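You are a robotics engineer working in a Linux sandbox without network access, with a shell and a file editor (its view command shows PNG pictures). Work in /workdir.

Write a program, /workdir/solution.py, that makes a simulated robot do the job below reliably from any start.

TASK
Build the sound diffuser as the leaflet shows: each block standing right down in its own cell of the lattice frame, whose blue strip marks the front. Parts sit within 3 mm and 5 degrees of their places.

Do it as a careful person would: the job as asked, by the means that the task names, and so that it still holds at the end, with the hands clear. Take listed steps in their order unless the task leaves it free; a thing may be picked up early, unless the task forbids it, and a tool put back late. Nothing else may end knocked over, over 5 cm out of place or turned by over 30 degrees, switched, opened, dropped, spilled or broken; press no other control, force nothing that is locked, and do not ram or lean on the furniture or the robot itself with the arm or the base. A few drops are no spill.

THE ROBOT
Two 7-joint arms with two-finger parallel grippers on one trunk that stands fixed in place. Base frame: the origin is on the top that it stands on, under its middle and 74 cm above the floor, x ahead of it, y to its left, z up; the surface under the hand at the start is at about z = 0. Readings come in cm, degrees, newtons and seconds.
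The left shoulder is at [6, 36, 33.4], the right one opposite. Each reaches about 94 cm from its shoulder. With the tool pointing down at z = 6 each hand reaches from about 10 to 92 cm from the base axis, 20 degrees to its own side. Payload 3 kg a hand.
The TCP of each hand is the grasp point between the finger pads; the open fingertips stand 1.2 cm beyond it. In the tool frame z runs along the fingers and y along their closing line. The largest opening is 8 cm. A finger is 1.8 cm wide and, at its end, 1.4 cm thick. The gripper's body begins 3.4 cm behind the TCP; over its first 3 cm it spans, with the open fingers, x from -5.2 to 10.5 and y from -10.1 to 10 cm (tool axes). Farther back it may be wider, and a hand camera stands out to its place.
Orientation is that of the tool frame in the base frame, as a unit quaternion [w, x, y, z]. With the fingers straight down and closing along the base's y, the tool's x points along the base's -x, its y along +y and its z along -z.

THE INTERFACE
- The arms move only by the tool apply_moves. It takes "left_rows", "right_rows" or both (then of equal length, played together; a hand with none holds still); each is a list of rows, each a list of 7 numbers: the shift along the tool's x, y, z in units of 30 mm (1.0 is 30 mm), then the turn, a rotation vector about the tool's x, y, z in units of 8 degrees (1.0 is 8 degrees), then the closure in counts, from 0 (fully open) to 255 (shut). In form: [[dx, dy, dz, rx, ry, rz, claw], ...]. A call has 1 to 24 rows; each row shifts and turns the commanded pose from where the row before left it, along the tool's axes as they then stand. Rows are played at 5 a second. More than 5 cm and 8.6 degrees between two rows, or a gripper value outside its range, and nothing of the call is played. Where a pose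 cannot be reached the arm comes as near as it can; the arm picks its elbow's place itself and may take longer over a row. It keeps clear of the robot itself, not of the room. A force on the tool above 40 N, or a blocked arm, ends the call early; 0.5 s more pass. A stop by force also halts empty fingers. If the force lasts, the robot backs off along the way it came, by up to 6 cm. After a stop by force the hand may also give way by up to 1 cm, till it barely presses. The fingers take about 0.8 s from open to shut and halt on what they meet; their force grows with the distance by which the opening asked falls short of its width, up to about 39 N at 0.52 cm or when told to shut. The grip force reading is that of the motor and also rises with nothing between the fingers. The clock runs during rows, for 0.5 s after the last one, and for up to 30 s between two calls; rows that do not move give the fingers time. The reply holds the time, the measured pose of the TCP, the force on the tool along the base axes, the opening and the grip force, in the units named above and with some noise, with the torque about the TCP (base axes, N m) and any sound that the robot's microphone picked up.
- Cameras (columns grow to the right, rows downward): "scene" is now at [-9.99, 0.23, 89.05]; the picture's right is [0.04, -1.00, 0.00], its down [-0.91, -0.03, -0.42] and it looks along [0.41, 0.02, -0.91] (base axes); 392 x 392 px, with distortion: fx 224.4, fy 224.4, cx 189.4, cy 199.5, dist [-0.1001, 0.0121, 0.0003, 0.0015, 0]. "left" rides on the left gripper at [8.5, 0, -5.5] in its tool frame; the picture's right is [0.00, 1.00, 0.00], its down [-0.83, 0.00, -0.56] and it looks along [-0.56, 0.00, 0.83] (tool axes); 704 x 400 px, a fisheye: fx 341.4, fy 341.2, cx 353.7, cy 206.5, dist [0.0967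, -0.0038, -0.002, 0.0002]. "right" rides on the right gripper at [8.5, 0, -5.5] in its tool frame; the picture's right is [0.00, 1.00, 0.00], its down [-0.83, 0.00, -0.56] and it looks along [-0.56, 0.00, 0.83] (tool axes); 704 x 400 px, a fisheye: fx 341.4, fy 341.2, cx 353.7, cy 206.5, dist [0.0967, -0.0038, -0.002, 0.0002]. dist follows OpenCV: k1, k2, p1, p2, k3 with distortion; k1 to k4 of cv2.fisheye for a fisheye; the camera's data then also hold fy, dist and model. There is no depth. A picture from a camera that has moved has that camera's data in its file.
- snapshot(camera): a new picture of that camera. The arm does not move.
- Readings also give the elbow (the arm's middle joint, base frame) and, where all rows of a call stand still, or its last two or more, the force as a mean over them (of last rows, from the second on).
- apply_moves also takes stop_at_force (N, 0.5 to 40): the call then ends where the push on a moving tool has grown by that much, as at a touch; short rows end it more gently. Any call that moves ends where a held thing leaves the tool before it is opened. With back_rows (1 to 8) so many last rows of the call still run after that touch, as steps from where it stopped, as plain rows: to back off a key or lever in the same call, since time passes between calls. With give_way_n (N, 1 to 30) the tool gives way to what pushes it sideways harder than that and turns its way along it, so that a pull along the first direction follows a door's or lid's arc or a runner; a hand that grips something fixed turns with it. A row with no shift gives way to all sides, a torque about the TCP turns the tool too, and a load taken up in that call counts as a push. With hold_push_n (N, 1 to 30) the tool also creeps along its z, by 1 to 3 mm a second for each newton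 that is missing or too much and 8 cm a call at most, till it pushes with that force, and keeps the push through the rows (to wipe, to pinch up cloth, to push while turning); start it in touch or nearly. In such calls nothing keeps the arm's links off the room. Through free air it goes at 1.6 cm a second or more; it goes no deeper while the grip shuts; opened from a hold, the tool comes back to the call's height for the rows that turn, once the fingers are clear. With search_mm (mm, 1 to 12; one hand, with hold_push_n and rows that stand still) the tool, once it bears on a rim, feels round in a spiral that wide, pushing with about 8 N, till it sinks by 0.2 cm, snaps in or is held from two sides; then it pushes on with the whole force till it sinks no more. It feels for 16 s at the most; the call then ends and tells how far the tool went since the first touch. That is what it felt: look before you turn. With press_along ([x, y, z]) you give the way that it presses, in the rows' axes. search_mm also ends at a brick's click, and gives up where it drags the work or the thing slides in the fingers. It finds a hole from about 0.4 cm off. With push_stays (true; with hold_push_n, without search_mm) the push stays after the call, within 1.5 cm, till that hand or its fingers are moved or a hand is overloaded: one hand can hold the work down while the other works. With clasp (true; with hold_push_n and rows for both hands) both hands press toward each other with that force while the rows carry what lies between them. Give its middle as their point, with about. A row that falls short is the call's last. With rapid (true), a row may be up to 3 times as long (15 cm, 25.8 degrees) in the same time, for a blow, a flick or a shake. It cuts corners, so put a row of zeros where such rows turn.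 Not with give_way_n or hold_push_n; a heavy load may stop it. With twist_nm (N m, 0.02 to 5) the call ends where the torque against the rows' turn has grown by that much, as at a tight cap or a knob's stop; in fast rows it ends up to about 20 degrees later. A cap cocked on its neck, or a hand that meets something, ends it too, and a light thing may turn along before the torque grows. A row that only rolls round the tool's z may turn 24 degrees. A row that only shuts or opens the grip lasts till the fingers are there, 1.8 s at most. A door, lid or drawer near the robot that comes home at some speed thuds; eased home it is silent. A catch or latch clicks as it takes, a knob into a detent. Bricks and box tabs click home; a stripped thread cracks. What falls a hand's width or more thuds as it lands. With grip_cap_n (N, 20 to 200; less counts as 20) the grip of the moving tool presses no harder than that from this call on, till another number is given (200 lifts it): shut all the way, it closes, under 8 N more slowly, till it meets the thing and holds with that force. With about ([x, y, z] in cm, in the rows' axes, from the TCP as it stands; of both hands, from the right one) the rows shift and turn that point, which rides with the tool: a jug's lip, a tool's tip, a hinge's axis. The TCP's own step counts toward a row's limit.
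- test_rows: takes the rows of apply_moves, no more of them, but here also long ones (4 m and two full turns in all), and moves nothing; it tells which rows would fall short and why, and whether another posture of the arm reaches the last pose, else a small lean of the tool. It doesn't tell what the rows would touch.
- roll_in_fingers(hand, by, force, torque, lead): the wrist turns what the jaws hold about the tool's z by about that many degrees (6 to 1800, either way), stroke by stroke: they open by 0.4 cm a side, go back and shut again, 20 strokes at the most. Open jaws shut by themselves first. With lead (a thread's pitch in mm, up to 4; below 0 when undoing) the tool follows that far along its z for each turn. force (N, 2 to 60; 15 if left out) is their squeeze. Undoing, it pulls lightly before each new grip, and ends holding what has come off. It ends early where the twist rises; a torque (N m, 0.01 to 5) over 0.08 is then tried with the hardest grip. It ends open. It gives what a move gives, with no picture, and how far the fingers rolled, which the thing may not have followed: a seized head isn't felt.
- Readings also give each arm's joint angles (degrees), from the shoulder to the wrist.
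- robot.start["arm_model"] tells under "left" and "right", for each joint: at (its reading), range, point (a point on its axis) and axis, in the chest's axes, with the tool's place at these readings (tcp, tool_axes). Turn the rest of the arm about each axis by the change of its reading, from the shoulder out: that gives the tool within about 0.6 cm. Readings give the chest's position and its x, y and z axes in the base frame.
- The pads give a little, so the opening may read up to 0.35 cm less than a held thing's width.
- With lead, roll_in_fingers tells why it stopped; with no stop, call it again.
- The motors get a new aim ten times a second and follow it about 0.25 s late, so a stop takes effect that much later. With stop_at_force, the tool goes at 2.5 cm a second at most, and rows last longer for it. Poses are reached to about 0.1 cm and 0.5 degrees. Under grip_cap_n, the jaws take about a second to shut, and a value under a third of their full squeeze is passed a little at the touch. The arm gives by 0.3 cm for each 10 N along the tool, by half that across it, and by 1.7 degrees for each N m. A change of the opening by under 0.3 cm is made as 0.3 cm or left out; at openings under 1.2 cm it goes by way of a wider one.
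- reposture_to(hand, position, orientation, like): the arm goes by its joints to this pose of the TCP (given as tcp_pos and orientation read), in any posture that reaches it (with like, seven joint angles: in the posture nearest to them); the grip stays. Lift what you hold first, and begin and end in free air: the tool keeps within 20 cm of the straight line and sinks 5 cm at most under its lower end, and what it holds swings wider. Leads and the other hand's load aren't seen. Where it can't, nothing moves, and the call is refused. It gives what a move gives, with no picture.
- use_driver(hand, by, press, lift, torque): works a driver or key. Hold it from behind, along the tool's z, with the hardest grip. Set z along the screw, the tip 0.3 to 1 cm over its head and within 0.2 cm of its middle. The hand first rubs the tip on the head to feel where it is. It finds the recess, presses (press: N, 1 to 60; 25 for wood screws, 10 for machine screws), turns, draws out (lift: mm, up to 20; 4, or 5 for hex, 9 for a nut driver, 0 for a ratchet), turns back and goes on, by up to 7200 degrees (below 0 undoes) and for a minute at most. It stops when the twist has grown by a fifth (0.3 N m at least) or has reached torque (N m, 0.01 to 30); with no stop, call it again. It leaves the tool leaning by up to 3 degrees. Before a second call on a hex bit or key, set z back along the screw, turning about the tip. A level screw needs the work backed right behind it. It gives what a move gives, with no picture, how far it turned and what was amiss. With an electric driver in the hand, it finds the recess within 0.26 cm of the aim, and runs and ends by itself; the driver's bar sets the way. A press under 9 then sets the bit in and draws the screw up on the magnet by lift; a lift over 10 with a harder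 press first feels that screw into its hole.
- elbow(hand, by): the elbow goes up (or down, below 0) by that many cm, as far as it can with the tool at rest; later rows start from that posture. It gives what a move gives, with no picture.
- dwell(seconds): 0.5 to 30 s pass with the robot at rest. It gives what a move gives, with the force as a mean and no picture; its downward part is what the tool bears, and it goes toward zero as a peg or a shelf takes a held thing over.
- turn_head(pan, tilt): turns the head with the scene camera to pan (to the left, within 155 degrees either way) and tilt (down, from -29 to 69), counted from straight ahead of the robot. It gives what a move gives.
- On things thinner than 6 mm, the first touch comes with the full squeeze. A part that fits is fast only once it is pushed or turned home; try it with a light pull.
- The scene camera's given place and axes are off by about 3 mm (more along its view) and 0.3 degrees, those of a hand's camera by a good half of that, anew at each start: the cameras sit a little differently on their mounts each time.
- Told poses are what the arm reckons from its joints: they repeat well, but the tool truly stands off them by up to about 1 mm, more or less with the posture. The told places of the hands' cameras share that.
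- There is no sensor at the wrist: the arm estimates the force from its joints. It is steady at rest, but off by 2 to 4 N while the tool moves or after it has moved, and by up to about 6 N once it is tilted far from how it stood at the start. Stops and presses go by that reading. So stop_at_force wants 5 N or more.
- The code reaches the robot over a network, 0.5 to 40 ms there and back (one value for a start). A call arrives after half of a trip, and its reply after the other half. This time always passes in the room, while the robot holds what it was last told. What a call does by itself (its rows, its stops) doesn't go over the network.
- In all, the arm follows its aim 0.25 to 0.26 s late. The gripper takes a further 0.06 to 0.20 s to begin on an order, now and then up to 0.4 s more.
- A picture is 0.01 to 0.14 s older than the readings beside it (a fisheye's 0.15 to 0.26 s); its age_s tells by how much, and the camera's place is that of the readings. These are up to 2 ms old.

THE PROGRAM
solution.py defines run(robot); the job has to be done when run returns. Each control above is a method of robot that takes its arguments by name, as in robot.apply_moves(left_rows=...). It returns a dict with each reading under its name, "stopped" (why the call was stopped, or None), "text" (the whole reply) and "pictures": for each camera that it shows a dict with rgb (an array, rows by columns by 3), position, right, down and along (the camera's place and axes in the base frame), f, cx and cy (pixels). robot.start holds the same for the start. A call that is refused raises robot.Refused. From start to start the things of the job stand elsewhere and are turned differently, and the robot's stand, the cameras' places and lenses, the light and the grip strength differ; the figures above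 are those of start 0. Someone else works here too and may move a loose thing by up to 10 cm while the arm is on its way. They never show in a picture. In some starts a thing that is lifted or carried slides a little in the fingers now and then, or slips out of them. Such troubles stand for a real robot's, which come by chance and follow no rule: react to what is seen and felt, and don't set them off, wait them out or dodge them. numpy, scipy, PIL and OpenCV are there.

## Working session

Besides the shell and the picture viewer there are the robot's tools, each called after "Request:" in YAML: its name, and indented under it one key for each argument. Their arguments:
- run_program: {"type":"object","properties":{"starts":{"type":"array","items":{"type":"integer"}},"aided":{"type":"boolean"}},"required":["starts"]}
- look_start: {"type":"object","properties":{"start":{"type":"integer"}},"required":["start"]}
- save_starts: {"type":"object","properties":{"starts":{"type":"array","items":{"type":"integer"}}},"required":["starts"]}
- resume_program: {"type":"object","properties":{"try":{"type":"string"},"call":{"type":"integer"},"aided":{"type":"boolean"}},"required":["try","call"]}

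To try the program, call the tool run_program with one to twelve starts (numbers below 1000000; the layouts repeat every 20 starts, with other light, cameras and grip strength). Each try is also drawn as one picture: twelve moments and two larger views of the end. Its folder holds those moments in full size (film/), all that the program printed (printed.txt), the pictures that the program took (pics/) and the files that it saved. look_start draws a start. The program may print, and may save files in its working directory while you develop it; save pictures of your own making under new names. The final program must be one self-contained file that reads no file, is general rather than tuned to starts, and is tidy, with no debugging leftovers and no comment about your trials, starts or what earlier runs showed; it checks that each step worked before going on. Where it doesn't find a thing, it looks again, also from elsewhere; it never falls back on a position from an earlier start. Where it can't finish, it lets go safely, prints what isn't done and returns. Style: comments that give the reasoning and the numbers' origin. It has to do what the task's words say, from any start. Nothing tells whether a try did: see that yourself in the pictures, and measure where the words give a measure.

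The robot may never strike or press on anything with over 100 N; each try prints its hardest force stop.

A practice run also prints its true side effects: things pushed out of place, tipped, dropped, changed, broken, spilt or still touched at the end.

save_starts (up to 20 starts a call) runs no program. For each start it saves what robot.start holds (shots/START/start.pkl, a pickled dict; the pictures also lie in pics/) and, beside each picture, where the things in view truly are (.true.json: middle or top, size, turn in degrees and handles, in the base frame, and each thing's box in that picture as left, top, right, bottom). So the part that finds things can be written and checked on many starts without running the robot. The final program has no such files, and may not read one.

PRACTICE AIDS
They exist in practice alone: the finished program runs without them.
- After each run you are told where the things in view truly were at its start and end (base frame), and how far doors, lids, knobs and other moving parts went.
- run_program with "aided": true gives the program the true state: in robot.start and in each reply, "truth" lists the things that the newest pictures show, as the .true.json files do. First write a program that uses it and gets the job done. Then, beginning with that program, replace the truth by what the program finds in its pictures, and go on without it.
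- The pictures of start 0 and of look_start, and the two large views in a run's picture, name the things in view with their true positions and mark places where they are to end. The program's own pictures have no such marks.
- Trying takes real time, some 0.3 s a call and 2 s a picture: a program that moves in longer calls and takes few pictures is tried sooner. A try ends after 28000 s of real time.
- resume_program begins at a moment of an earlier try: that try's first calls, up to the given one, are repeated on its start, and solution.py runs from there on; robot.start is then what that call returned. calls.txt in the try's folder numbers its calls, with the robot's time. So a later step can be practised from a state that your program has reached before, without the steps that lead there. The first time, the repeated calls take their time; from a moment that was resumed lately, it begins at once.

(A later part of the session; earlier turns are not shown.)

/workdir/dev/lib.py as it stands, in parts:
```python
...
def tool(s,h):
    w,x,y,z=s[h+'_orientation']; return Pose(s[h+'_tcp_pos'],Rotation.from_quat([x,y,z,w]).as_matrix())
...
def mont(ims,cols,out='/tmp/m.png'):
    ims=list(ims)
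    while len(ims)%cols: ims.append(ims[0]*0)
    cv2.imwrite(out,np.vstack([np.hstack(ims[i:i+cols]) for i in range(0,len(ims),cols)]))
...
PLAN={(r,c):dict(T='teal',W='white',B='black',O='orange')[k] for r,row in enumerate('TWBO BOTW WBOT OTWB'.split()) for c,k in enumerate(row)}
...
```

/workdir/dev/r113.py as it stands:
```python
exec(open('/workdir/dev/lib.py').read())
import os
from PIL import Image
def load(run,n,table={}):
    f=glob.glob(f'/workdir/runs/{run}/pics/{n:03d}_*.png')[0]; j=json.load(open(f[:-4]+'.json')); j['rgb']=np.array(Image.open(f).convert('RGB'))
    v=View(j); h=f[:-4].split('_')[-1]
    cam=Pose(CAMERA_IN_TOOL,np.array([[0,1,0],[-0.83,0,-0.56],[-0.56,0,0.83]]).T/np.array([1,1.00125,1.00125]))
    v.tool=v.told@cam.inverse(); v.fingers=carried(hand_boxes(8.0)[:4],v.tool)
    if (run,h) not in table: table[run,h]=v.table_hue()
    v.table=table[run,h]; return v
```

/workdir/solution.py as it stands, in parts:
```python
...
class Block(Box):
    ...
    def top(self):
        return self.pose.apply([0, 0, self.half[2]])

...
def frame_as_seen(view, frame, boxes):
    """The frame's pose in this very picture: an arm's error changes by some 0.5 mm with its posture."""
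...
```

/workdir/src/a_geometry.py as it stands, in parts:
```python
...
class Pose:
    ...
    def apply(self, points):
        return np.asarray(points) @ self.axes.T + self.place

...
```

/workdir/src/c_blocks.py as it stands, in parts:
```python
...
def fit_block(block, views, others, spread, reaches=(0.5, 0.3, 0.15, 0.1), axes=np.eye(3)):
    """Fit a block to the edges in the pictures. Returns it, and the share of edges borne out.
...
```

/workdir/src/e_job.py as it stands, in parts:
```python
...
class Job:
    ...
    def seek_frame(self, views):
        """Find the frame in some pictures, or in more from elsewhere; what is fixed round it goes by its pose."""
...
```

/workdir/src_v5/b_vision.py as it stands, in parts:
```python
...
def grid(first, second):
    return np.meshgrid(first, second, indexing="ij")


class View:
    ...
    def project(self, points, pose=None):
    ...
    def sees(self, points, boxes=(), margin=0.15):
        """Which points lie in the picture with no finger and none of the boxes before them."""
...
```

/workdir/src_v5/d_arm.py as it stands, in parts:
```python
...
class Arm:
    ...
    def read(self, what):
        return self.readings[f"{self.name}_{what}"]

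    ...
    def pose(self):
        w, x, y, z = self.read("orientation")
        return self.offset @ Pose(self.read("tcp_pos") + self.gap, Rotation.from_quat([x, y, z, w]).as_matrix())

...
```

Request:
run_program:
  starts: [140,121,122,123,125,132,133,138]

```text
start 140: the program ran to its end; ended at 1125 s after 753 calls; force stops 0; side effects: none; picture: runs/035_start140/film.png
truly, at the start (base frame, cm): white block middle [2.2, 18.7, 2.3], turned -121.0 degrees; white block middle [12.1, 18.9, 2.3], turned -122.0 degrees; white block middle [12.6, -13.0, 2.3], turned -74.0 degrees; white block middle [14.8, -21.9, 2.3], turned -87.0 degrees; orange block middle [22.0, 25.2, 3.5], turned -84.0 degrees; orange block middle [21.8, 17.6, 3.5], turned -87.0 degrees; orange block middle [21.3, -12.9, 3.5], turned -83.0 degrees; orange block middle [22.5, -20.4, 3.5], turned -94.0 degrees; teal block middle [29.7, 25.2, 4.8], turned -82.0 degrees; teal block middle [28.3, 18.5, 4.8], turned -83.0 degrees; teal block middle [28.3, -12.6, 4.8], turned -85.0 degrees; teal block middle [30.0, -19.5, 4.8], turned -89.0 degrees; black block middle [38.1, 28.9, 6.0], turned -78.0 degrees; black block middle [37.2, 21.5, 6.0], turned -89.0 degrees; black block middle [35.3, -12.1, 6.0], turned -87.0 degrees; black block middle [36.9, -24.1, 6.0], turned -67.0 degrees
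truly, at the end (base frame, cm): white block middle [22.8, 9.1, 3.8], turned -90.0 degrees; white block middle [18.4, 0.3, 3.8], turned -90.0 degrees; white block middle [31.6, 4.7, 3.8], turned 0.0 degrees; white block middle [27.2, -4.1, 3.8], turned -90.0 degrees; orange block middle [18.4, 9.2, 5.0], turned -90.0 degrees; orange block middle [31.6, -4.1, 5.0], turned -180.0 degrees; orange block middle [27.2, 4.8, 5.0], turned 90.0 degrees; orange block middle [22.8, 0.4, 5.0], turned -90.0 degrees; teal block middle [27.2, 0.4, 6.3], turned 0.0 degrees; teal block middle [18.4, 4.7, 6.3], turned -90.0 degrees; teal block middle [22.8, -4.1, 6.3], turned 0.0 degrees; teal block middle [31.6, 9.2, 6.3], turned -90.0 degrees; black block middle [22.7, 4.8, 7.5], turned 0.0 degrees; black block middle [27.2, 9.1, 7.5], turned 0.0 degrees; black block middle [18.4, -4.1, 7.5], turned 0.0 degrees; black block middle [31.6, 0.4, 7.5], turned 89.0 degrees

start 121: the program ran to its end; ended at 1101 s after 752 calls; force stops 0; side effects: none; picture: runs/035_start121/film.png
truly, at the start (base frame, cm): white block middle [25.1, 24.3, 2.3], turned -86.0 degrees; white block middle [18.3, 13.4, 2.3], turned -110.0 degrees; white block middle [20.9, -18.7, 2.3], turned -80.0 degrees; white block middle [21.6, -27.1, 2.3], turned -73.0 degrees; orange block middle [31.3, 21.4, 3.5], turned -87.0 degrees; orange block middle [32.8, 13.5, 3.5], turned -83.0 degrees; orange block middle [34.4, -18.5, 3.5], turned -86.0 degrees; orange block middle [32.8, -25.0, 3.5], turned -93.0 degrees; teal block middle [39.3, 23.5, 4.8], turned -72.0 degrees; teal block middle [39.4, 14.2, 4.8], turned -73.0 degrees; teal block middle [40.3, -18.8, 4.8], turned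 -94.0 degrees; teal block middle [38.3, -25.2, 4.8], turned -88.0 degrees; black block middle [46.4, 23.4, 6.0], turned -69.0 degrees; black block middle [46.1, 15.6, 6.0], turned -108.0 degrees; black block middle [46.7, -19.0, 6.0], turned -93.0 degrees; black block middle [42.8, -31.1, 6.0], turned -75.0 degrees
truly, at the end (base frame, cm): white block middle [28.4, -4.7, 3.8], turned -180.0 degrees; white block middle [41.6, -0.3, 3.8], turned -180.0 degrees; white block middle [32.8, 4.2, 3.8], turned -90.0 degrees; white block middle [37.1, -9.1, 3.8], turned 0.0 degrees; orange block middle [28.4, 4.1, 5.0], turned 91.0 degrees; orange block middle [32.8, -4.7, 5.0], turned 90.0 degrees; orange block middle [41.5, -9.1, 5.0], turned -90.0 degrees; orange block middle [37.2, -0.3, 5.0], turned -180.0 degrees; teal block middle [37.1, -4.7, 6.3], turned 180.0 degrees; teal block middle [28.3, -0.2, 6.3], turned 0.0 degrees; teal block middle [32.7, -9.0, 6.3], turned 0.0 degrees; teal block middle [41.5, 4.2, 6.3], turned -90.0 degrees; black block middle [41.6, -4.6, 7.5], turned 180.0 degrees; black block middle [28.3, -9.0, 7.5], turned 180.0 degrees; black block middle [32.7, -0.3, 7.5], turned 180.0 degrees; black block middle [37.1, 4.1, 7.5], turned 0.0 degrees
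With 3 blocks in: the block is not where it was. Looking again.

start 122: the program ran to its end; ended at 1038 s after 703 calls; force stops 0; side effects: none; picture: runs/035_start122/film.png
truly, at the start (base frame, cm): white block middle [20.4, 21.7, 2.3], turned -80.0 degrees; white block middle [16.0, 9.1, 2.3], turned -76.0 degrees; white block middle [18.1, -11.1, 2.3], turned -83.0 degrees; white block middle [19.2, -23.9, 2.3], turned -103.0 degrees; orange block middle [31.9, 21.4, 3.5], turned -98.0 degrees; orange block middle [30.9, 15.5, 3.5], turned -76.0 degrees; orange block middle [31.8, -18.6, 3.5], turned -101.0 degrees; orange block middle [32.0, -26.5, 3.5], turned -67.0 degrees; teal block middle [38.1, 21.9, 4.8], turned -84.0 degrees; teal block middle [39.2, 14.8, 4.8], turned -80.0 degrees; teal block middle [38.7, -18.0, 4.8], turned -88.0 degrees; teal block middle [39.3, -29.3, 4.8], turned -88.0 degrees; black block middle [44.9, 25.8, 6.0], turned -97.0 degrees; black block middle [46.3, 17.4, 6.0], turned -98.0 degrees; black block middle [48.4, -17.1, 6.0], turned -90.0 degrees; black block middle [45.8, -23.0, 6.0], turned -160.0 degrees
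truly, at the end (base frame, cm): white block middle [28.4, -4.7, 3.8], turned -90.0 degrees; white block middle [32.8, 4.1, 3.8], turned 0.0 degrees; white block middle [37.2, -9.1, 3.8], turned -180.0 degrees; orange block middle [37.3, -0.4, 5.0], turned -90.0 degrees; orange block middle [41.6, -9.2, 5.0], turned 180.0 degrees; orange block middle [28.4, 4.0, 5.0], turned -90.0 degrees; orange block middle [32.8, -4.7, 5.0], turned -90.0 degrees; teal block middle [28.4, -0.3, 6.3], turned 180.0 degrees; teal block middle [37.2, -4.7, 6.3], turned 180.0 degrees; teal block middle [41.6, 4.0, 6.3], turned 0.0 degrees; teal block middle [32.8, -9.2, 6.3], turned -90.0 degrees; black block middle [41.6, -4.7, 7.5], turned 180.0 degrees; black block middle [32.9, -0.3, 7.5], turned 0.0 degrees; black block middle [37.2, 4.1, 7.5], turned -1.0 degrees; black block middle [28.4, -9.1, 7.5], turned 0.0 degrees; lattice frame middle [34.5, -2.5, 1.8], turned -90.0 degrees
With 0 blocks in: the block is not where it was. Looking again.

start 123: the program ran to its end; ended at 1011 s after 680 calls; force stops 0; side effects: none; picture: runs/035_start123/film.png
truly, at the start (base frame, cm): white block middle [12.7, 16.1, 2.3], turned -56.0 degrees; white block middle [18.6, 5.6, 2.3], turned -86.0 degrees; white block middle [12.3, -8.2, 2.3], turned -62.0 degrees; white block middle [19.6, -17.8, 2.3], turned -101.0 degrees; orange block middle [32.2, 23.6, 3.5], turned -73.0 degrees; orange block middle [32.8, 13.7, 3.5], turned -89.0 degrees; orange block middle [34.1, -18.8, 3.5], turned -113.0 degrees; orange block middle [32.2, -25.8, 3.5], turned -73.0 degrees; teal block middle [39.2, 22.9, 4.8], turned -109.0 degrees; teal block middle [39.5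, 13.4, 4.8], turned -92.0 degrees; teal block middle [40.4, -18.1, 4.8], turned -80.0 degrees; teal block middle [40.5, -25.1, 4.8], turned -91.0 degrees; black block middle [46.5, 24.5, 6.0], turned -99.0 degrees; black block middle [45.9, 17.6, 6.0], turned -64.0 degrees; black block middle [46.0, -18.4, 6.0], turned -90.0 degrees; black block middle [46.2, -25.2, 6.0], turned -97.0 degrees
truly, at the end (base frame, cm): white block middle [28.4, -4.7, 3.8], turned -90.0 degrees; white block middle [37.1, -9.1, 3.8], turned 90.0 degrees; white block middle [32.8, 4.1, 3.8], turned -90.0 degrees; orange block middle [37.2, -0.3, 5.0], turned -90.0 degrees; orange block middle [28.4, 4.1, 5.0], turned -90.0 degrees; orange block middle [41.6, -9.1, 5.0], turned -90.0 degrees; orange block middle [32.8, -4.8, 5.0], turned -90.0 degrees; teal block middle [32.8, -9.1, 6.3], turned -180.0 degrees; teal block middle [41.5, 4.1, 6.3], turned 180.0 degrees; teal block middle [37.2, -4.7, 6.3], turned 0.0 degrees; teal block middle [28.4, -0.3, 6.3], turned -90.0 degrees; black block middle [41.6, -4.7, 7.5], turned -180.0 degrees; black block middle [37.2, 4.1, 7.5], turned 0.0 degrees; black block middle [32.8, -0.3, 7.5], turned 0.0 degrees; black block middle [28.4, -9.1, 7.5], turned 0.0 degrees; lattice frame middle [34.5, -2.5, 1.8], turned -90.0 degrees

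start 125: the program ran to its end; ended at 1080 s after 694 calls; force stops 0; side effects: none; picture: runs/035_start125/film.png
truly, at the start (base frame, cm): white block middle [25.1, 23.1, 2.3], turned -95.0 degrees; white block middle [22.0, 11.2, 2.3], turned -68.0 degrees; white block middle [15.4, -6.1, 2.3], turned -99.0 degrees; white block middle [24.9, -27.5, 2.3], turned -78.0 degrees; orange block middle [33.8, 24.6, 3.5], turned -94.0 degrees; orange block middle [32.2, 16.1, 3.5], turned -69.0 degrees; orange block middle [33.0, -19.1, 3.5], turned -89.0 degrees; orange block middle [32.1, -24.9, 3.5], turned -99.0 degrees; teal block middle [40.8, 24.5, 4.8], turned -95.0 degrees; teal block middle [38.6, 16.4, 4.8], turned -85.0 degrees; teal block middle [38.7, -17.0, 4.8], turned -12.0 degrees; teal block middle [38.4, -25.2, 4.8], turned -108.0 degrees; black block middle [48.0, 20.8, 6.0], turned -80.0 degrees; black block middle [45.5, 14.8, 6.0], turned -92.0 degrees; black block middle [47.7, -19.1, 6.0], turned -91.0 degrees; black block middle [47.6, -27.2, 6.0], turned -101.0 degrees
truly, at the end (base frame, cm): white block middle [41.6, -0.4, 3.8], turned 0.0 degrees; white block middle [32.8, 4.0, 3.8], turned 180.0 degrees; white block middle [28.4, -4.7, 3.8], turned 180.0 degrees; white block middle [37.3, -9.1, 3.8], turned 0.0 degrees; orange block middle [32.8, -4.8, 5.0], turned -90.0 degrees; orange block middle [28.4, 4.1, 5.0], turned 90.0 degrees; orange block middle [41.6, -9.2, 5.0], turned -180.0 degrees; orange block middle [37.3, -0.4, 5.0], turned -90.0 degrees; teal block middle [37.3, -4.8, 6.3], turned -180.0 degrees; teal block middle [28.4, -0.4, 6.3], turned -180.0 degrees; teal block middle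 [32.8, -9.1, 6.3], turned 90.0 degrees; teal block middle [41.6, 4.1, 6.3], turned -180.0 degrees; black block middle [32.8, -0.3, 7.5], turned 0.0 degrees; black block middle [41.6, -4.7, 7.5], turned -180.0 degrees; black block middle [28.4, -9.1, 7.5], turned -1.0 degrees; black block middle [37.2, 4.1, 7.5], turned 0.0 degrees

start 132: the program ran to its end; ended at 1352 s after 896 calls; force stops 0; side effects: none; picture: runs/035_start132/film.png
truly, at the start (base frame, cm): white block middle [13.9, 10.6, 2.3], turned -99.0 degrees; white block middle [23.8, 12.4, 2.3], turned -74.0 degrees; white block middle [23.9, -17.9, 2.3], turned -73.0 degrees; white block middle [19.7, -26.7, 2.3], turned -117.0 degrees; orange block middle [33.4, 24.6, 3.5], turned -85.0 degrees; orange block middle [31.0, 15.9, 3.5], turned -80.0 degrees; orange block middle [30.9, -17.8, 3.5], turned -90.0 degrees; orange block middle [31.5, -27.7, 3.5], turned -107.0 degrees; teal block middle [40.5, 22.4, 4.8], turned -94.0 degrees; teal block middle [38.2, 14.7, 4.8], turned -84.0 degrees; teal block middle [40.3, -18.8, 4.8], turned -94.0 degrees; teal block middle [38.2, -24.7, 4.8], turned -100.0 degrees; black block middle [51.1, 21.4, 6.0], turned -73.0 degrees; black block middle [46.0, 12.4, 6.0], turned -85.0 degrees; black block middle [46.6, -18.1, 6.0], turned -91.0 degrees; black block middle [46.1, -27.8, 6.0], turned -85.0 degrees
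truly, at the end (base frame, cm): white block middle [28.5, -4.7, 3.8], turned -90.0 degrees; white block middle [41.7, -0.3, 3.8], turned 180.0 degrees; white block middle [32.9, 4.1, 3.8], turned 0.0 degrees; white block middle [37.3, -9.2, 3.8], turned -90.0 degrees; orange block middle [41.6, -9.2, 5.0], turned -90.0 degrees; orange block middle [37.3, -0.3, 5.0], turned -90.0 degrees; orange block middle [28.4, 4.1, 5.0], turned 91.0 degrees; orange block middle [32.9, -4.8, 5.0], turned -90.0 degrees; teal block middle [41.6, 4.0, 6.3], turned 0.0 degrees; teal block middle [32.8, -9.1, 6.3], turned 0.0 degrees; teal block middle [37.3, -4.7, 6.3], turned 0.0 degrees; teal block middle [28.4, -0.4, 6.3], turned -90.0 degrees; black block middle [28.4, -9.2, 7.5], turned -180.0 degrees; black block middle [32.8, -0.3, 7.5], turned 0.0 degrees; black block middle [37.3, 4.1, 7.5], turned 0.0 degrees; black block middle [41.7, -4.7, 7.5], turned 180.0 degrees
With 14 blocks in: the block slipped out of the fingers. Looking again.
With 14 blocks in: the block slipped out of the fingers. Looking again.

start 133: the program ran to its end; ended at 1102 s after 736 calls; force stops 0; side effects: none; picture: runs/035_start133/film.png
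truly, at the start (base frame, cm): white block middle [17.7, 24.2, 2.3], turned -61.0 degrees; white block middle [15.7, 11.4, 2.3], turned -66.0 degrees; white block middle [17.6, -4.3, 2.3], turned -115.0 degrees; white block middle [20.7, -13.6, 2.3], turned -76.0 degrees; orange block middle [31.0, 24.5, 3.5], turned -82.0 degrees; orange block middle [31.7, 18.4, 3.5], turned -91.0 degrees; orange block middle [31.8, -13.1, 3.5], turned -97.0 degrees; orange block middle [31.6, -21.2, 3.5], turned -94.0 degrees; teal block middle [38.1, 29.7, 4.8], turned -102.0 degrees; teal block middle [39.9, 18.5, 4.8], turned -92.0 degrees; teal block middle [39.6, -13.9, 4.8], turned -80.0 degrees; teal block middle [43.6, -20.0, 4.8], turned -86.0 degrees; black block middle [46.4, 26.9, 6.0], turned -81.0 degrees; black block middle [46.1, 19.6, 6.0], turned -91.0 degrees; black block middle [46.4, -13.1, 6.0], turned -100.0 degrees; black block middle [41.4, -26.1, 6.0], turned -62.0 degrees
truly, at the end (base frame, cm): white block middle [37.2, -4.2, 3.8], turned -90.0 degrees; white block middle [28.4, 0.3, 3.8], turned -90.0 degrees; white block middle [41.6, 4.7, 3.8], turned -180.0 degrees; white block middle [32.8, 9.1, 3.8], turned 0.0 degrees; orange block middle [32.9, 0.3, 5.0], turned 0.0 degrees; orange block middle [41.6, -4.2, 5.0], turned -180.0 degrees; orange block middle [28.4, 9.1, 5.0], turned 0.0 degrees; orange block middle [37.3, 4.7, 5.0], turned 90.0 degrees; teal block middle [41.6, 9.1, 6.3], turned -179.0 degrees; teal block middle [28.4, 4.7, 6.3], turned -180.0 degrees; teal block middle [32.8, -4.1, 6.3], turned -90.0 degrees; teal block middle [37.2, 0.2, 6.3], turned -90.0 degrees; black block middle [41.6, 0.3, 7.5], turned 0.0 degrees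; black block middle [32.8, 4.7, 7.5], turned 1.0 degrees; black block middle [37.2, 9.1, 7.5], turned 0.0 degrees; black block middle [28.4, -4.1, 7.5], turned 90.0 degrees
With 0 blocks in: the block is not where it was. Looking again.

start 138: the program ran to its end; ended at 1062 s after 693 calls; force stops 0; side effects: none; picture: runs/035_start138/film.png
truly, at the start (base frame, cm): white block middle [22.3, 15.1, 2.3], turned -55.0 degrees; white block middle [16.1, 4.4, 2.3], turned -89.0 degrees; white block middle [13.0, -11.5, 2.3], turned -60.0 degrees; white block middle [21.4, -24.9, 2.3], turned -60.0 degrees; orange block middle [30.9, 16.4, 3.5], turned -86.0 degrees; orange block middle [31.9, 7.9, 3.5], turned -76.0 degrees; orange block middle [30.6, -22.8, 3.5], turned -89.0 degrees; orange block middle [32.6, -34.0, 3.5], turned -69.0 degrees; teal block middle [38.6, 18.1, 4.8], turned -85.0 degrees; teal block middle [38.5, 8.5, 4.8], turned -87.0 degrees; teal block middle [38.1, -22.4, 4.8], turned -89.0 degrees; teal block middle [39.7, -28.8, 4.8], turned -84.0 degrees; black block middle [46.5, 16.9, 6.0], turned -94.0 degrees; black block middle [46.5, 9.7, 6.0], turned -84.0 degrees; black block middle [45.5, -23.2, 6.0], turned -87.0 degrees; black block middle [40.4, -36.7, 6.0], turned -63.0 degrees
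truly, at the end (base frame, cm): white block middle [37.2, -14.1, 3.8], turned 180.0 degrees; white block middle [28.4, -9.6, 3.8], turned -180.0 degrees; white block middle [41.6, -5.3, 3.8], turned 90.0 degrees; white block middle [32.9, -0.8, 3.8], turned 0.0 degrees; orange block middle [28.5, -0.8, 5.0], turned -90.0 degrees; orange block middle [32.8, -9.7, 5.0], turned -90.0 degrees; orange block middle [37.2, -5.3, 5.0], turned -90.0 degrees; orange block middle [41.6, -14.1, 5.0], turned 1.0 degrees; teal block middle [28.4, -5.2, 6.3], turned 180.0 degrees; teal block middle [41.6, -0.9, 6.3], turned -180.0 degrees; teal block middle [37.2, -9.6, 6.3], turned 0.0 degrees; teal block middle [32.8, -14.1, 6.3], turned -90.0 degrees; black block middle [28.3, -14.1, 7.5], turned 179.0 degrees; black block middle [32.8, -5.2, 7.5], turned 180.0 degrees; black block middle [41.6, -9.7, 7.5], turned -180.0 degrees; black block middle [37.2, -0.8, 7.5], turned 90.0 degrees
```

```bash
cd /workdir; cat > /tmp/b.py <<'E'
exec(open('/workdir/dev/r113.py').read())
ims=[]
for R in ('035_start122','035_start123'):
    fs=sorted(glob.glob(f'/workdir/runs/{R}/pics/*_*.png'),key=lambda f:int(os.path.basename(f).split('_')[0])); ns=[int(os.path.basename(f).split('_')[0]) for f in fs if int(os.path.basename(f).split('_')[0])>0]
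    j=Job(_Rb); j.plan=PLAN; j.seek_frame([load(R,n) for n in ns[:2]]); [load(R,n) for n in ns[7:9]]
    seated={c:j.seated(c) for c in PLAN}; w=seated[(0,1)]; others=[b for c,b in seated.items() if c!=(0,1)]
    x,y=grid(*[np.linspace(-1.5,1.5,7)]*2); top=w.pose.apply(np.stack([x,y,w.half[2]+0*x],-1))
    late=[(n,load(R,n)) for n in ns[-16:]]; vis=[(n,v,v.sees(top,others).mean()) for n,v in late]
    print(R,'last',ns[-1],'place',w.pose.place,[(n,round(s,2)) for n,v,s in vis if s>0])
    good=[t for t in vis if t[2]>0.25][-3:]
    b,share=fit_block(w,[v for n,v,s in good],others,(0.5,0.5,0.7,2,2,4)); print(' fit miss mm',(b.pose.place-w.pose.place)*10,'lean',round(b.lean,1),'share',round(share,2))
    for n,v,s in (good*3)[:3]:
        im=cv2.imread(glob.glob(f'/workdir/runs/{R}/pics/{n:03d}_*.png')[0]); c=v.project(w.top).astype(int); 
        im=cv2.copyMakeBorder(im,100,100,100,100,0); big=cv2.resize(im[c[1]:c[1]+200,c[0]:c[0]+200],None,fx=2.5,fy=2.5,interpolation=cv2.INTER_CUBIC)
        q=w.pose.apply(np.array([[1,1,0],[1,-1,0],[-1,-1,0],[-1,1,0]])*1.9+[0,0,w.half[2]]); p=(v.project(q)-c+100+0.5)*2.5
        cv2.polylines(big,[p.astype(np.int32)],True,(0,255,0),1); cv2.putText(big,f'{R} {n}',(5,15),0,0.5,(0,255,0)); ims.append(big)
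mont(ims,3)
E
python3 /tmp/b.py
```

```text
035_start122 last 756 place [41.3  -0.04  3.75] [(633, np.float64(0.06)), (637, np.float64(0.06)), (648, np.float64(1.0)), (662, np.float64(1.0)), (722, np.float64(0.94)), (735, np.float64(0.61)), (740, np.float64(0.8)), (751, np.float64(0.8)), (756, np.float64(0.08))]
 fit miss mm [-1.73  0.19  4.46] lean 0.2 share 0.81
035_start123 last 733 place [41.49  0.11  3.75] [(630, np.float64(1.0)), (640, np.float64(1.0)), (702, np.float64(0.94)), (713, np.float64(0.61)), (718, np.float64(0.8)), (728, np.float64(0.78)), (733, np.float64(0.06))]
 fit miss mm [-2.49  0.46  3.45] lean 0.4 share 0.8
```

View /tmp/m.png

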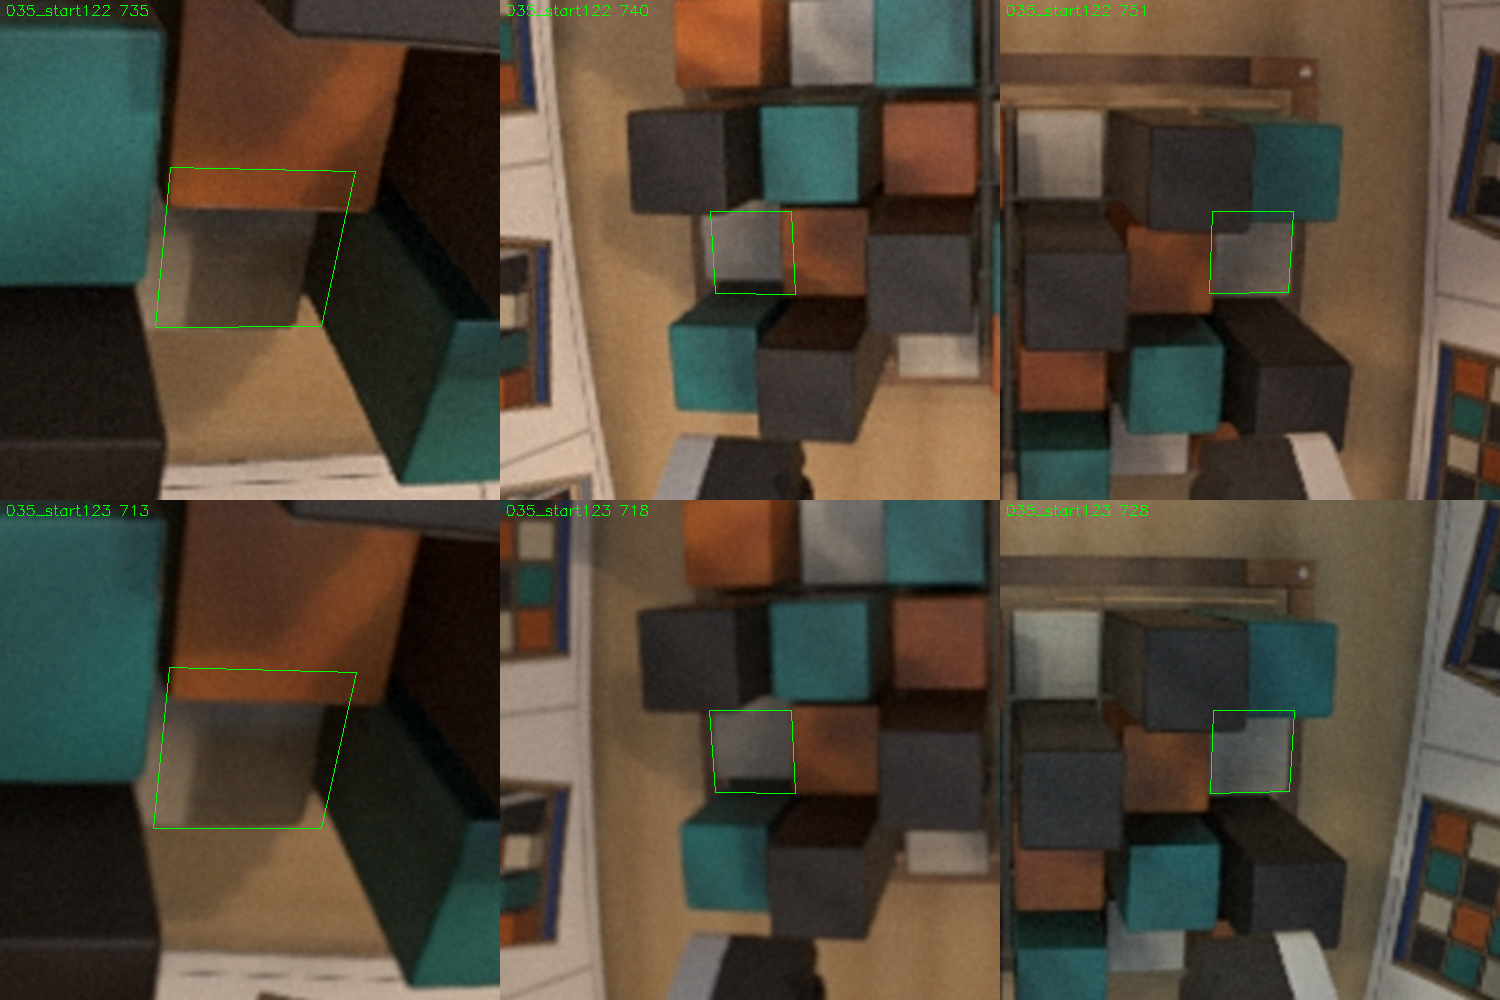

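View /workdir/runs/035_start132/film.png

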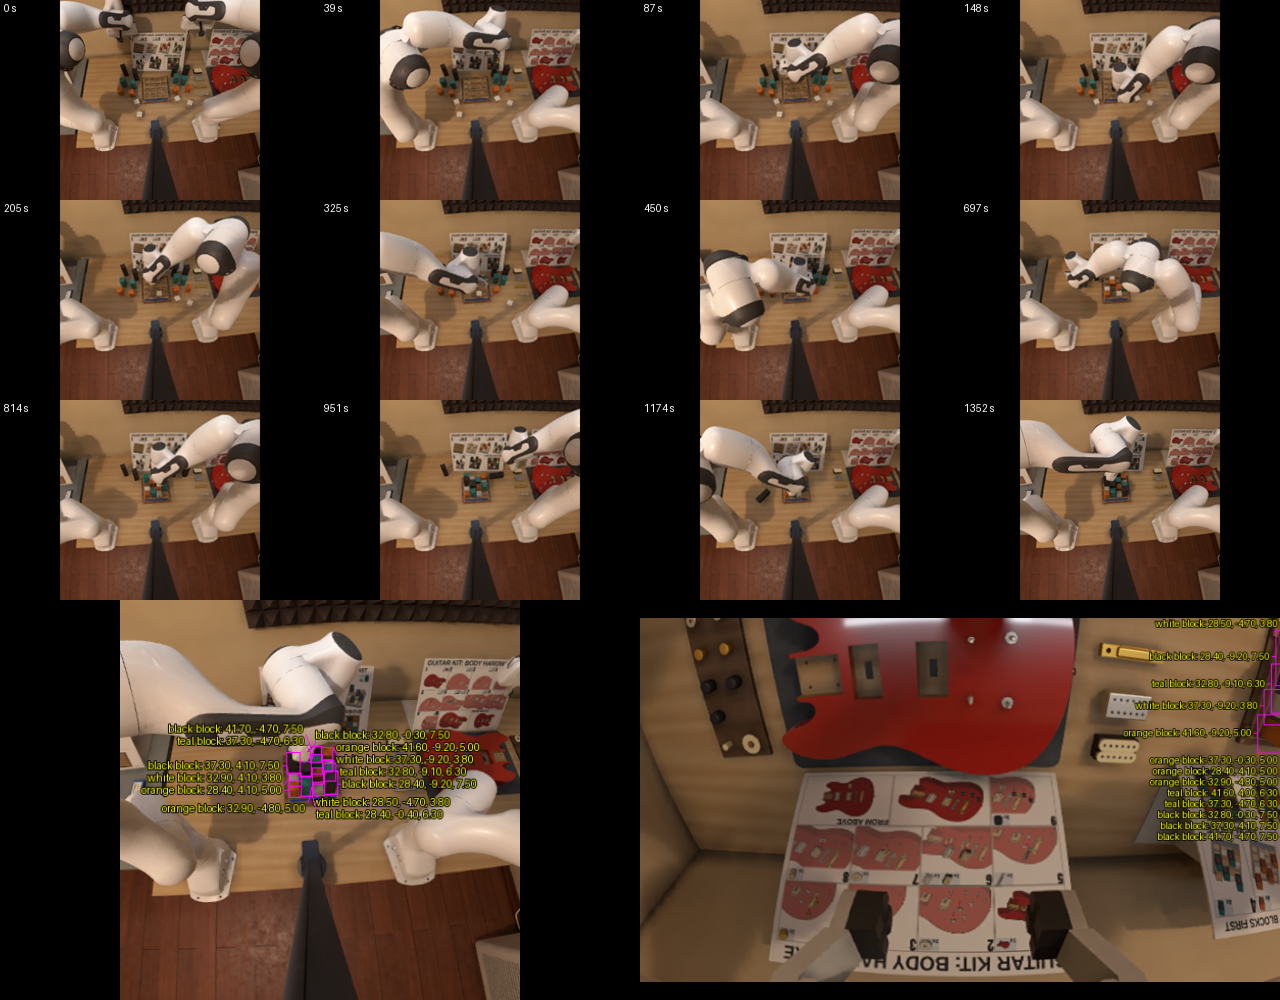

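```bash
cd /workdir; cat > /tmp/c.py <<'E'
exec(open('/workdir/dev/r113.py').read())
for R in ('035_start122','035_start123','035_start121','034_start114','035_start125'):
    ns=sorted(n for n in (int(os.path.basename(f).split('_')[0]) for f in glob.glob(f'/workdir/runs/{R}/pics/*_*.png')) if n>0)
    j=Job(_Rb); j.plan=PLAN; j.seek_frame([load(R,n) for n in ns[:2]]); [load(R,n) for n in ns[7:9]]
    seated={c:j.seated(c) for c in PLAN}; w=seated[(0,1)]
    views=[(n,load(R,n)) for n in ns[14:]]
    # close pictures of this cell, once its white is in: refer the camera to the lattice in the same picture
    out=[]
    for n,v in views[:34]:
        if np.linalg.norm(v.tool.place-w.top)<4.5 and v.tool.place[2]>w.top[2]+1:
            fr=frame_as_seen(v,j.frame,[b for c,b in seated.items() if b.colour=='white']); ww=j.seated((0,1),fr)
            b,share=fit_block(ww,[v],[],(0.2,0.2,0.5,1,1,3)); out.append((n,((b.pose.place-ww.pose.place)*10).round(1).tolist(),round(b.lean,1),round(float(share),2)))
    print(R,'close',out)
    for cell in ((0,1),(1,1),(2,0)):
        w=seated[cell]; others=[b for c,b in seated.items() if c!=cell]
        x,y=grid(*[np.linspace(-1.5,1.5,7)]*2); top=w.pose.apply(np.stack([x,y,w.half[2]+0*x],-1))
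        good=[v for n,v in views[-16:] if v.sees(top,others).mean()>0.25][-3:]
        b,share=fit_block(w,good,others,(0.5,0.5,0.7,2,2,4)); print('   end',cell,w.colour,'miss mm',((b.pose.place-w.pose.place)*10).round(1),round(share,2))
E
python3 /tmp/c.py; cmp solution.py final_v3.py && echo "solution = v3"; cmp solution.py runs/035_start138/solution.py && echo "same as tried"; grep -n "DEV\|open(\|pickle\|note(\|keep(" solution.py; sed -n 1,18p solution.py
```

```text
035_start122 close [(213, [0.2, 1.3, 0.8], np.float64(0.4), 0.38), (222, [2.9, -3.5, -2.7], np.float64(1.2), 0.8)]
   end (0, 1) white miss mm [-1.7  0.2  4.5] 0.81
   end (1, 1) orange miss mm [ 2.8 -2.7 -4.8] 0.44
   end (2, 0) white miss mm [ 1.1 -3.1 -3.7] 0.83
035_start123 close [(156, [1.5, -2.9, -3.1], np.float64(0.7), 0.36), (166, [-0.1, -4.0, -2.5], np.float64(0.7), 0.81)]
   end (0, 1) white miss mm [-2.5  0.5  3.4] 0.8
   end (1, 1) orange miss mm [-0.5 -0.9  0.3] 0.59
   end (2, 0) white miss mm [-0.4 -2.5 -5.2] 0.79
035_start121 close [(119, [1.4, 0.7, -0.1], np.float64(0.5), 0.37), (130, [0.7, 0.9, -0.8], np.float64(0.6), 0.78)]
   end (0, 1) white miss mm [ 1.1 -1.6 -4.3] 0.77
   end (1, 1) orange miss mm [ 2.   0.  -4.1] 0.81
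   end (2, 0) white miss mm [ 0.1 -1.1 -3.3] 0.77
034_start114 close [(118, [1.9, -2.8, -0.5], np.float64(0.4), 0.45), (129, [-0.4, -2.9, -1.9], np.float64(0.7), 0.88)]
   end (0, 1) white miss mm [ 0.8 -1.9 -1.3] 0.69
   end (1, 1) orange miss mm [ 1.3 -2.1 -2.5] 0.83
   end (2, 0) white miss mm [ 0.5 -2.8 -4.1] 0.82
035_start125 close [(157, [0.8, -3.7, 5.1], np.float64(0.2), 0.32), (170, [1.5, -4.9, 4.3], np.float64(1.7), 0.62)]
   end (0, 1) white miss mm [-0.6  0.1  1.3] 0.62
   end (1, 1) orange miss mm [ 4.6 -2.  -5.4] 0.64
   end (2, 0) white miss mm [ 2.7 -4.2 -7.6] 0.85
solution = v3
same as tried
"""Build the sound diffuser: sixteen blocks into a lattice frame, as the leaflet shows.

The program finds the frame, reads the plan off the leaflet, calibrates each arm against the
lattice, and then sets the blocks in, the short ones first. A cell leaves a block 1 mm of play
on each side, so every block is measured again in the fingers before it is lowered, and is
lowered by feel. Whenever a check fails, it looks over the table again, finds the blocks however
they lie, and goes on from there. Lengths are in cm, angles in degrees, forces in N.
"""
import collections
import contextlib
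import functools
import itertools

import cv2
import numpy as np
from scipy.ndimage import gaussian_filter, gaussian_filter1d
from scipy.spatial.transform import Rotation
```

```bash
cd /workdir; tail -qn1 runs/035_start122/calls.txt runs/035_start123/calls.txt; cat > solution.py <<'E'
def run(robot):
    for camera in ("left", "right"):
        for thing in robot.snapshot(camera=camera).get("truth", []):
            if "white" in str(thing):
                print(camera, str(thing)[:170])
E
```

```text
703 1038.1 s reposture_to
680 1010.6 s reposture_to
```

Request:
resume_program:
  try: "035_start122"
  call: 703
  aided: true

```text
start 122: the program ran to its end; ended at 1038 s after 2 calls; force stops 0; side effects: none; picture: runs/036_start122/film.png
truly, at the start (base frame, cm): white block middle [20.4, 21.7, 2.3], turned -80.0 degrees; white block middle [16.0, 9.1, 2.3], turned -76.0 degrees; white block middle [18.1, -11.1, 2.3], turned -83.0 degrees; white block middle [19.2, -23.9, 2.3], turned -103.0 degrees; orange block middle [31.9, 21.4, 3.5], turned -98.0 degrees; orange block middle [30.9, 15.5, 3.5], turned -76.0 degrees; orange block middle [31.8, -18.6, 3.5], turned -101.0 degrees; orange block middle [32.0, -26.5, 3.5], turned -67.0 degrees; teal block middle [38.1, 21.9, 4.8], turned -84.0 degrees; teal block middle [39.2, 14.8, 4.8], turned -80.0 degrees; teal block middle [38.7, -18.0, 4.8], turned -88.0 degrees; teal block middle [39.3, -29.3, 4.8], turned -88.0 degrees; black block middle [44.9, 25.8, 6.0], turned -97.0 degrees; black block middle [46.3, 17.4, 6.0], turned -98.0 degrees; black block middle [48.4, -17.1, 6.0], turned -90.0 degrees; black block middle [45.8, -23.0, 6.0], turned -160.0 degrees
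truly, at the end (base frame, cm): white block middle [41.6, -0.4, 3.8], turned 0.0 degrees; white block middle [28.4, -4.7, 3.8], turned -90.0 degrees; white block middle [32.8, 4.1, 3.8], turned 0.0 degrees; white block middle [37.2, -9.1, 3.8], turned -180.0 degrees; orange block middle [37.3, -0.4, 5.0], turned -90.0 degrees; orange block middle [41.6, -9.2, 5.0], turned 180.0 degrees; orange block middle [28.4, 4.0, 5.0], turned -90.0 degrees; orange block middle [32.8, -4.7, 5.0], turned -90.0 degrees; teal block middle [28.4, -0.3, 6.3], turned 180.0 degrees; teal block middle [37.2, -4.7, 6.3], turned 180.0 degrees; teal block middle [41.6, 4.0, 6.3], turned 0.0 degrees; teal block middle [32.8, -9.2, 6.3], turned -90.0 degrees; black block middle [41.6, -4.7, 7.5], turned 180.0 degrees; black block middle [32.9, -0.3, 7.5], turned 0.0 degrees; black block middle [37.2, 4.1, 7.5], turned -1.0 degrees; black block middle [28.4, -9.1, 7.5], turned 0.0 degrees
left {'name': 'white block', 'centre': [41.6, -0.4, 3.8], 'size': [3.8, 3.8, 4.5], 'yaw': 0.0, 'tilt': 0, 'foot_top_z': [1.5, 6.0]}
left {'name': 'white block', 'centre': [28.4, -4.7, 3.8], 'size': [3.8, 3.8, 4.5], 'yaw': -90.0, 'tilt': 0, 'foot_top_z': [1.5, 6.0]}
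left {'name': 'white block', 'centre': [32.8, 4.1, 3.8], 'size': [3.8, 3.8, 4.5], 'yaw': 0.0, 'tilt': 0, 'foot_top_z': [1.5, 6.0]}
left {'name': 'white block', 'centre': [37.2, -9.1, 3.8], 'size': [3.8, 3.8, 4.5], 'yaw': -180.0, 'tilt': 0, 'foot_top_z': [1.5, 6.0]}
right {'name': 'white block', 'centre': [41.6, -0.4, 3.8], 'size': [3.8, 3.8, 4.5], 'yaw': 0.0, 'tilt': 0, 'foot_top_z': [1.5, 6.0]}
right {'name': 'white block', 'centre': [28.4, -4.7, 3.8], 'size': [3.8, 3.8, 4.5], 'yaw': -90.0, 'tilt': 0, 'foot_top_z': [1.5, 6.0]}
right {'name': 'white block', 'centre': [32.8, 4.1, 3.8], 'size': [3.8, 3.8, 4.5], 'yaw': 0.0, 'tilt': 0, 'foot_top_z': [1.5, 6.0]}
right {'name': 'white block', 'centre': [37.2, -9.1, 3.8], 'size': [3.8, 3.8, 4.5], 'yaw': -180.0, 'tilt': 0, 'foot_top_z': [1.5, 6.0]}
```

Request:
resume_program:
  try: "035_start123"
  call: 680
  aided: true

```text
start 123: the program ran to its end; ended at 1011 s after 2 calls; force stops 0; side effects: none; picture: runs/037_start123/film.png
truly, at the start (base frame, cm): white block middle [12.7, 16.1, 2.3], turned -56.0 degrees; white block middle [18.6, 5.6, 2.3], turned -86.0 degrees; white block middle [12.3, -8.2, 2.3], turned -62.0 degrees; white block middle [19.6, -17.8, 2.3], turned -101.0 degrees; orange block middle [32.2, 23.6, 3.5], turned -73.0 degrees; orange block middle [32.8, 13.7, 3.5], turned -89.0 degrees; orange block middle [34.1, -18.8, 3.5], turned -113.0 degrees; orange block middle [32.2, -25.8, 3.5], turned -73.0 degrees; teal block middle [39.2, 22.9, 4.8], turned -109.0 degrees; teal block middle [39.5, 13.4, 4.8], turned -92.0 degrees; teal block middle [40.4, -18.1, 4.8], turned -80.0 degrees; teal block middle [40.5, -25.1, 4.8], turned -91.0 degrees; black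 block middle [46.5, 24.5, 6.0], turned -99.0 degrees; black block middle [45.9, 17.6, 6.0], turned -64.0 degrees; black block middle [46.0, -18.4, 6.0], turned -90.0 degrees; black block middle [46.2, -25.2, 6.0], turned -97.0 degrees
truly, at the end (base frame, cm): white block middle [28.4, -4.7, 3.8], turned -90.0 degrees; white block middle [41.6, -0.3, 3.8], turned -180.0 degrees; white block middle [37.1, -9.1, 3.8], turned 90.0 degrees; white block middle [32.8, 4.1, 3.8], turned -90.0 degrees; orange block middle [37.2, -0.3, 5.0], turned -90.0 degrees; orange block middle [28.4, 4.1, 5.0], turned -90.0 degrees; orange block middle [41.6, -9.1, 5.0], turned -90.0 degrees; orange block middle [32.8, -4.8, 5.0], turned -90.0 degrees; teal block middle [32.8, -9.1, 6.3], turned -180.0 degrees; teal block middle [41.5, 4.1, 6.3], turned 180.0 degrees; teal block middle [37.2, -4.7, 6.3], turned 0.0 degrees; teal block middle [28.4, -0.3, 6.3], turned -90.0 degrees; black block middle [41.6, -4.7, 7.5], turned -180.0 degrees; black block middle [37.2, 4.1, 7.5], turned 0.0 degrees; black block middle [32.8, -0.3, 7.5], turned 0.0 degrees; black block middle [28.4, -9.1, 7.5], turned 0.0 degrees
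left {'name': 'white block', 'centre': [28.4, -4.7, 3.8], 'size': [3.8, 3.8, 4.5], 'yaw': -90.0, 'tilt': 0, 'foot_top_z': [1.5, 6.0]}
left {'name': 'white block', 'centre': [41.6, -0.3, 3.8], 'size': [3.8, 3.8, 4.5], 'yaw': -180.0, 'tilt': 0, 'foot_top_z': [1.5, 6.0]}
left {'name': 'white block', 'centre': [37.1, -9.1, 3.8], 'size': [3.8, 3.8, 4.5], 'yaw': 90.0, 'tilt': 0, 'foot_top_z': [1.5, 6.0]}
left {'name': 'white block', 'centre': [32.8, 4.1, 3.8], 'size': [3.8, 3.8, 4.5], 'yaw': -90.0, 'tilt': 0, 'foot_top_z': [1.5, 6.0]}
right {'name': 'white block', 'centre': [28.4, -4.7, 3.8], 'size': [3.8, 3.8, 4.5], 'yaw': -90.0, 'tilt': 0, 'foot_top_z': [1.5, 6.0]}
right {'name': 'white block', 'centre': [41.6, -0.3, 3.8], 'size': [3.8, 3.8, 4.5], 'yaw': -180.0, 'tilt': 0, 'foot_top_z': [1.5, 6.0]}
right {'name': 'white block', 'centre': [37.1, -9.1, 3.8], 'size': [3.8, 3.8, 4.5], 'yaw': 90.0, 'tilt': 0, 'foot_top_z': [1.5, 6.0]}
right {'name': 'white block', 'centre': [32.8, 4.1, 3.8], 'size': [3.8, 3.8, 4.5], 'yaw': -90.0, 'tilt': 0, 'foot_top_z': [1.5, 6.0]}
```

```bash
cd /workdir; cp final_v3.py solution.py; cmp solution.py runs/035_start138/solution.py && echo "restored: same as tried"
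```

```text
restored: same as tried
```

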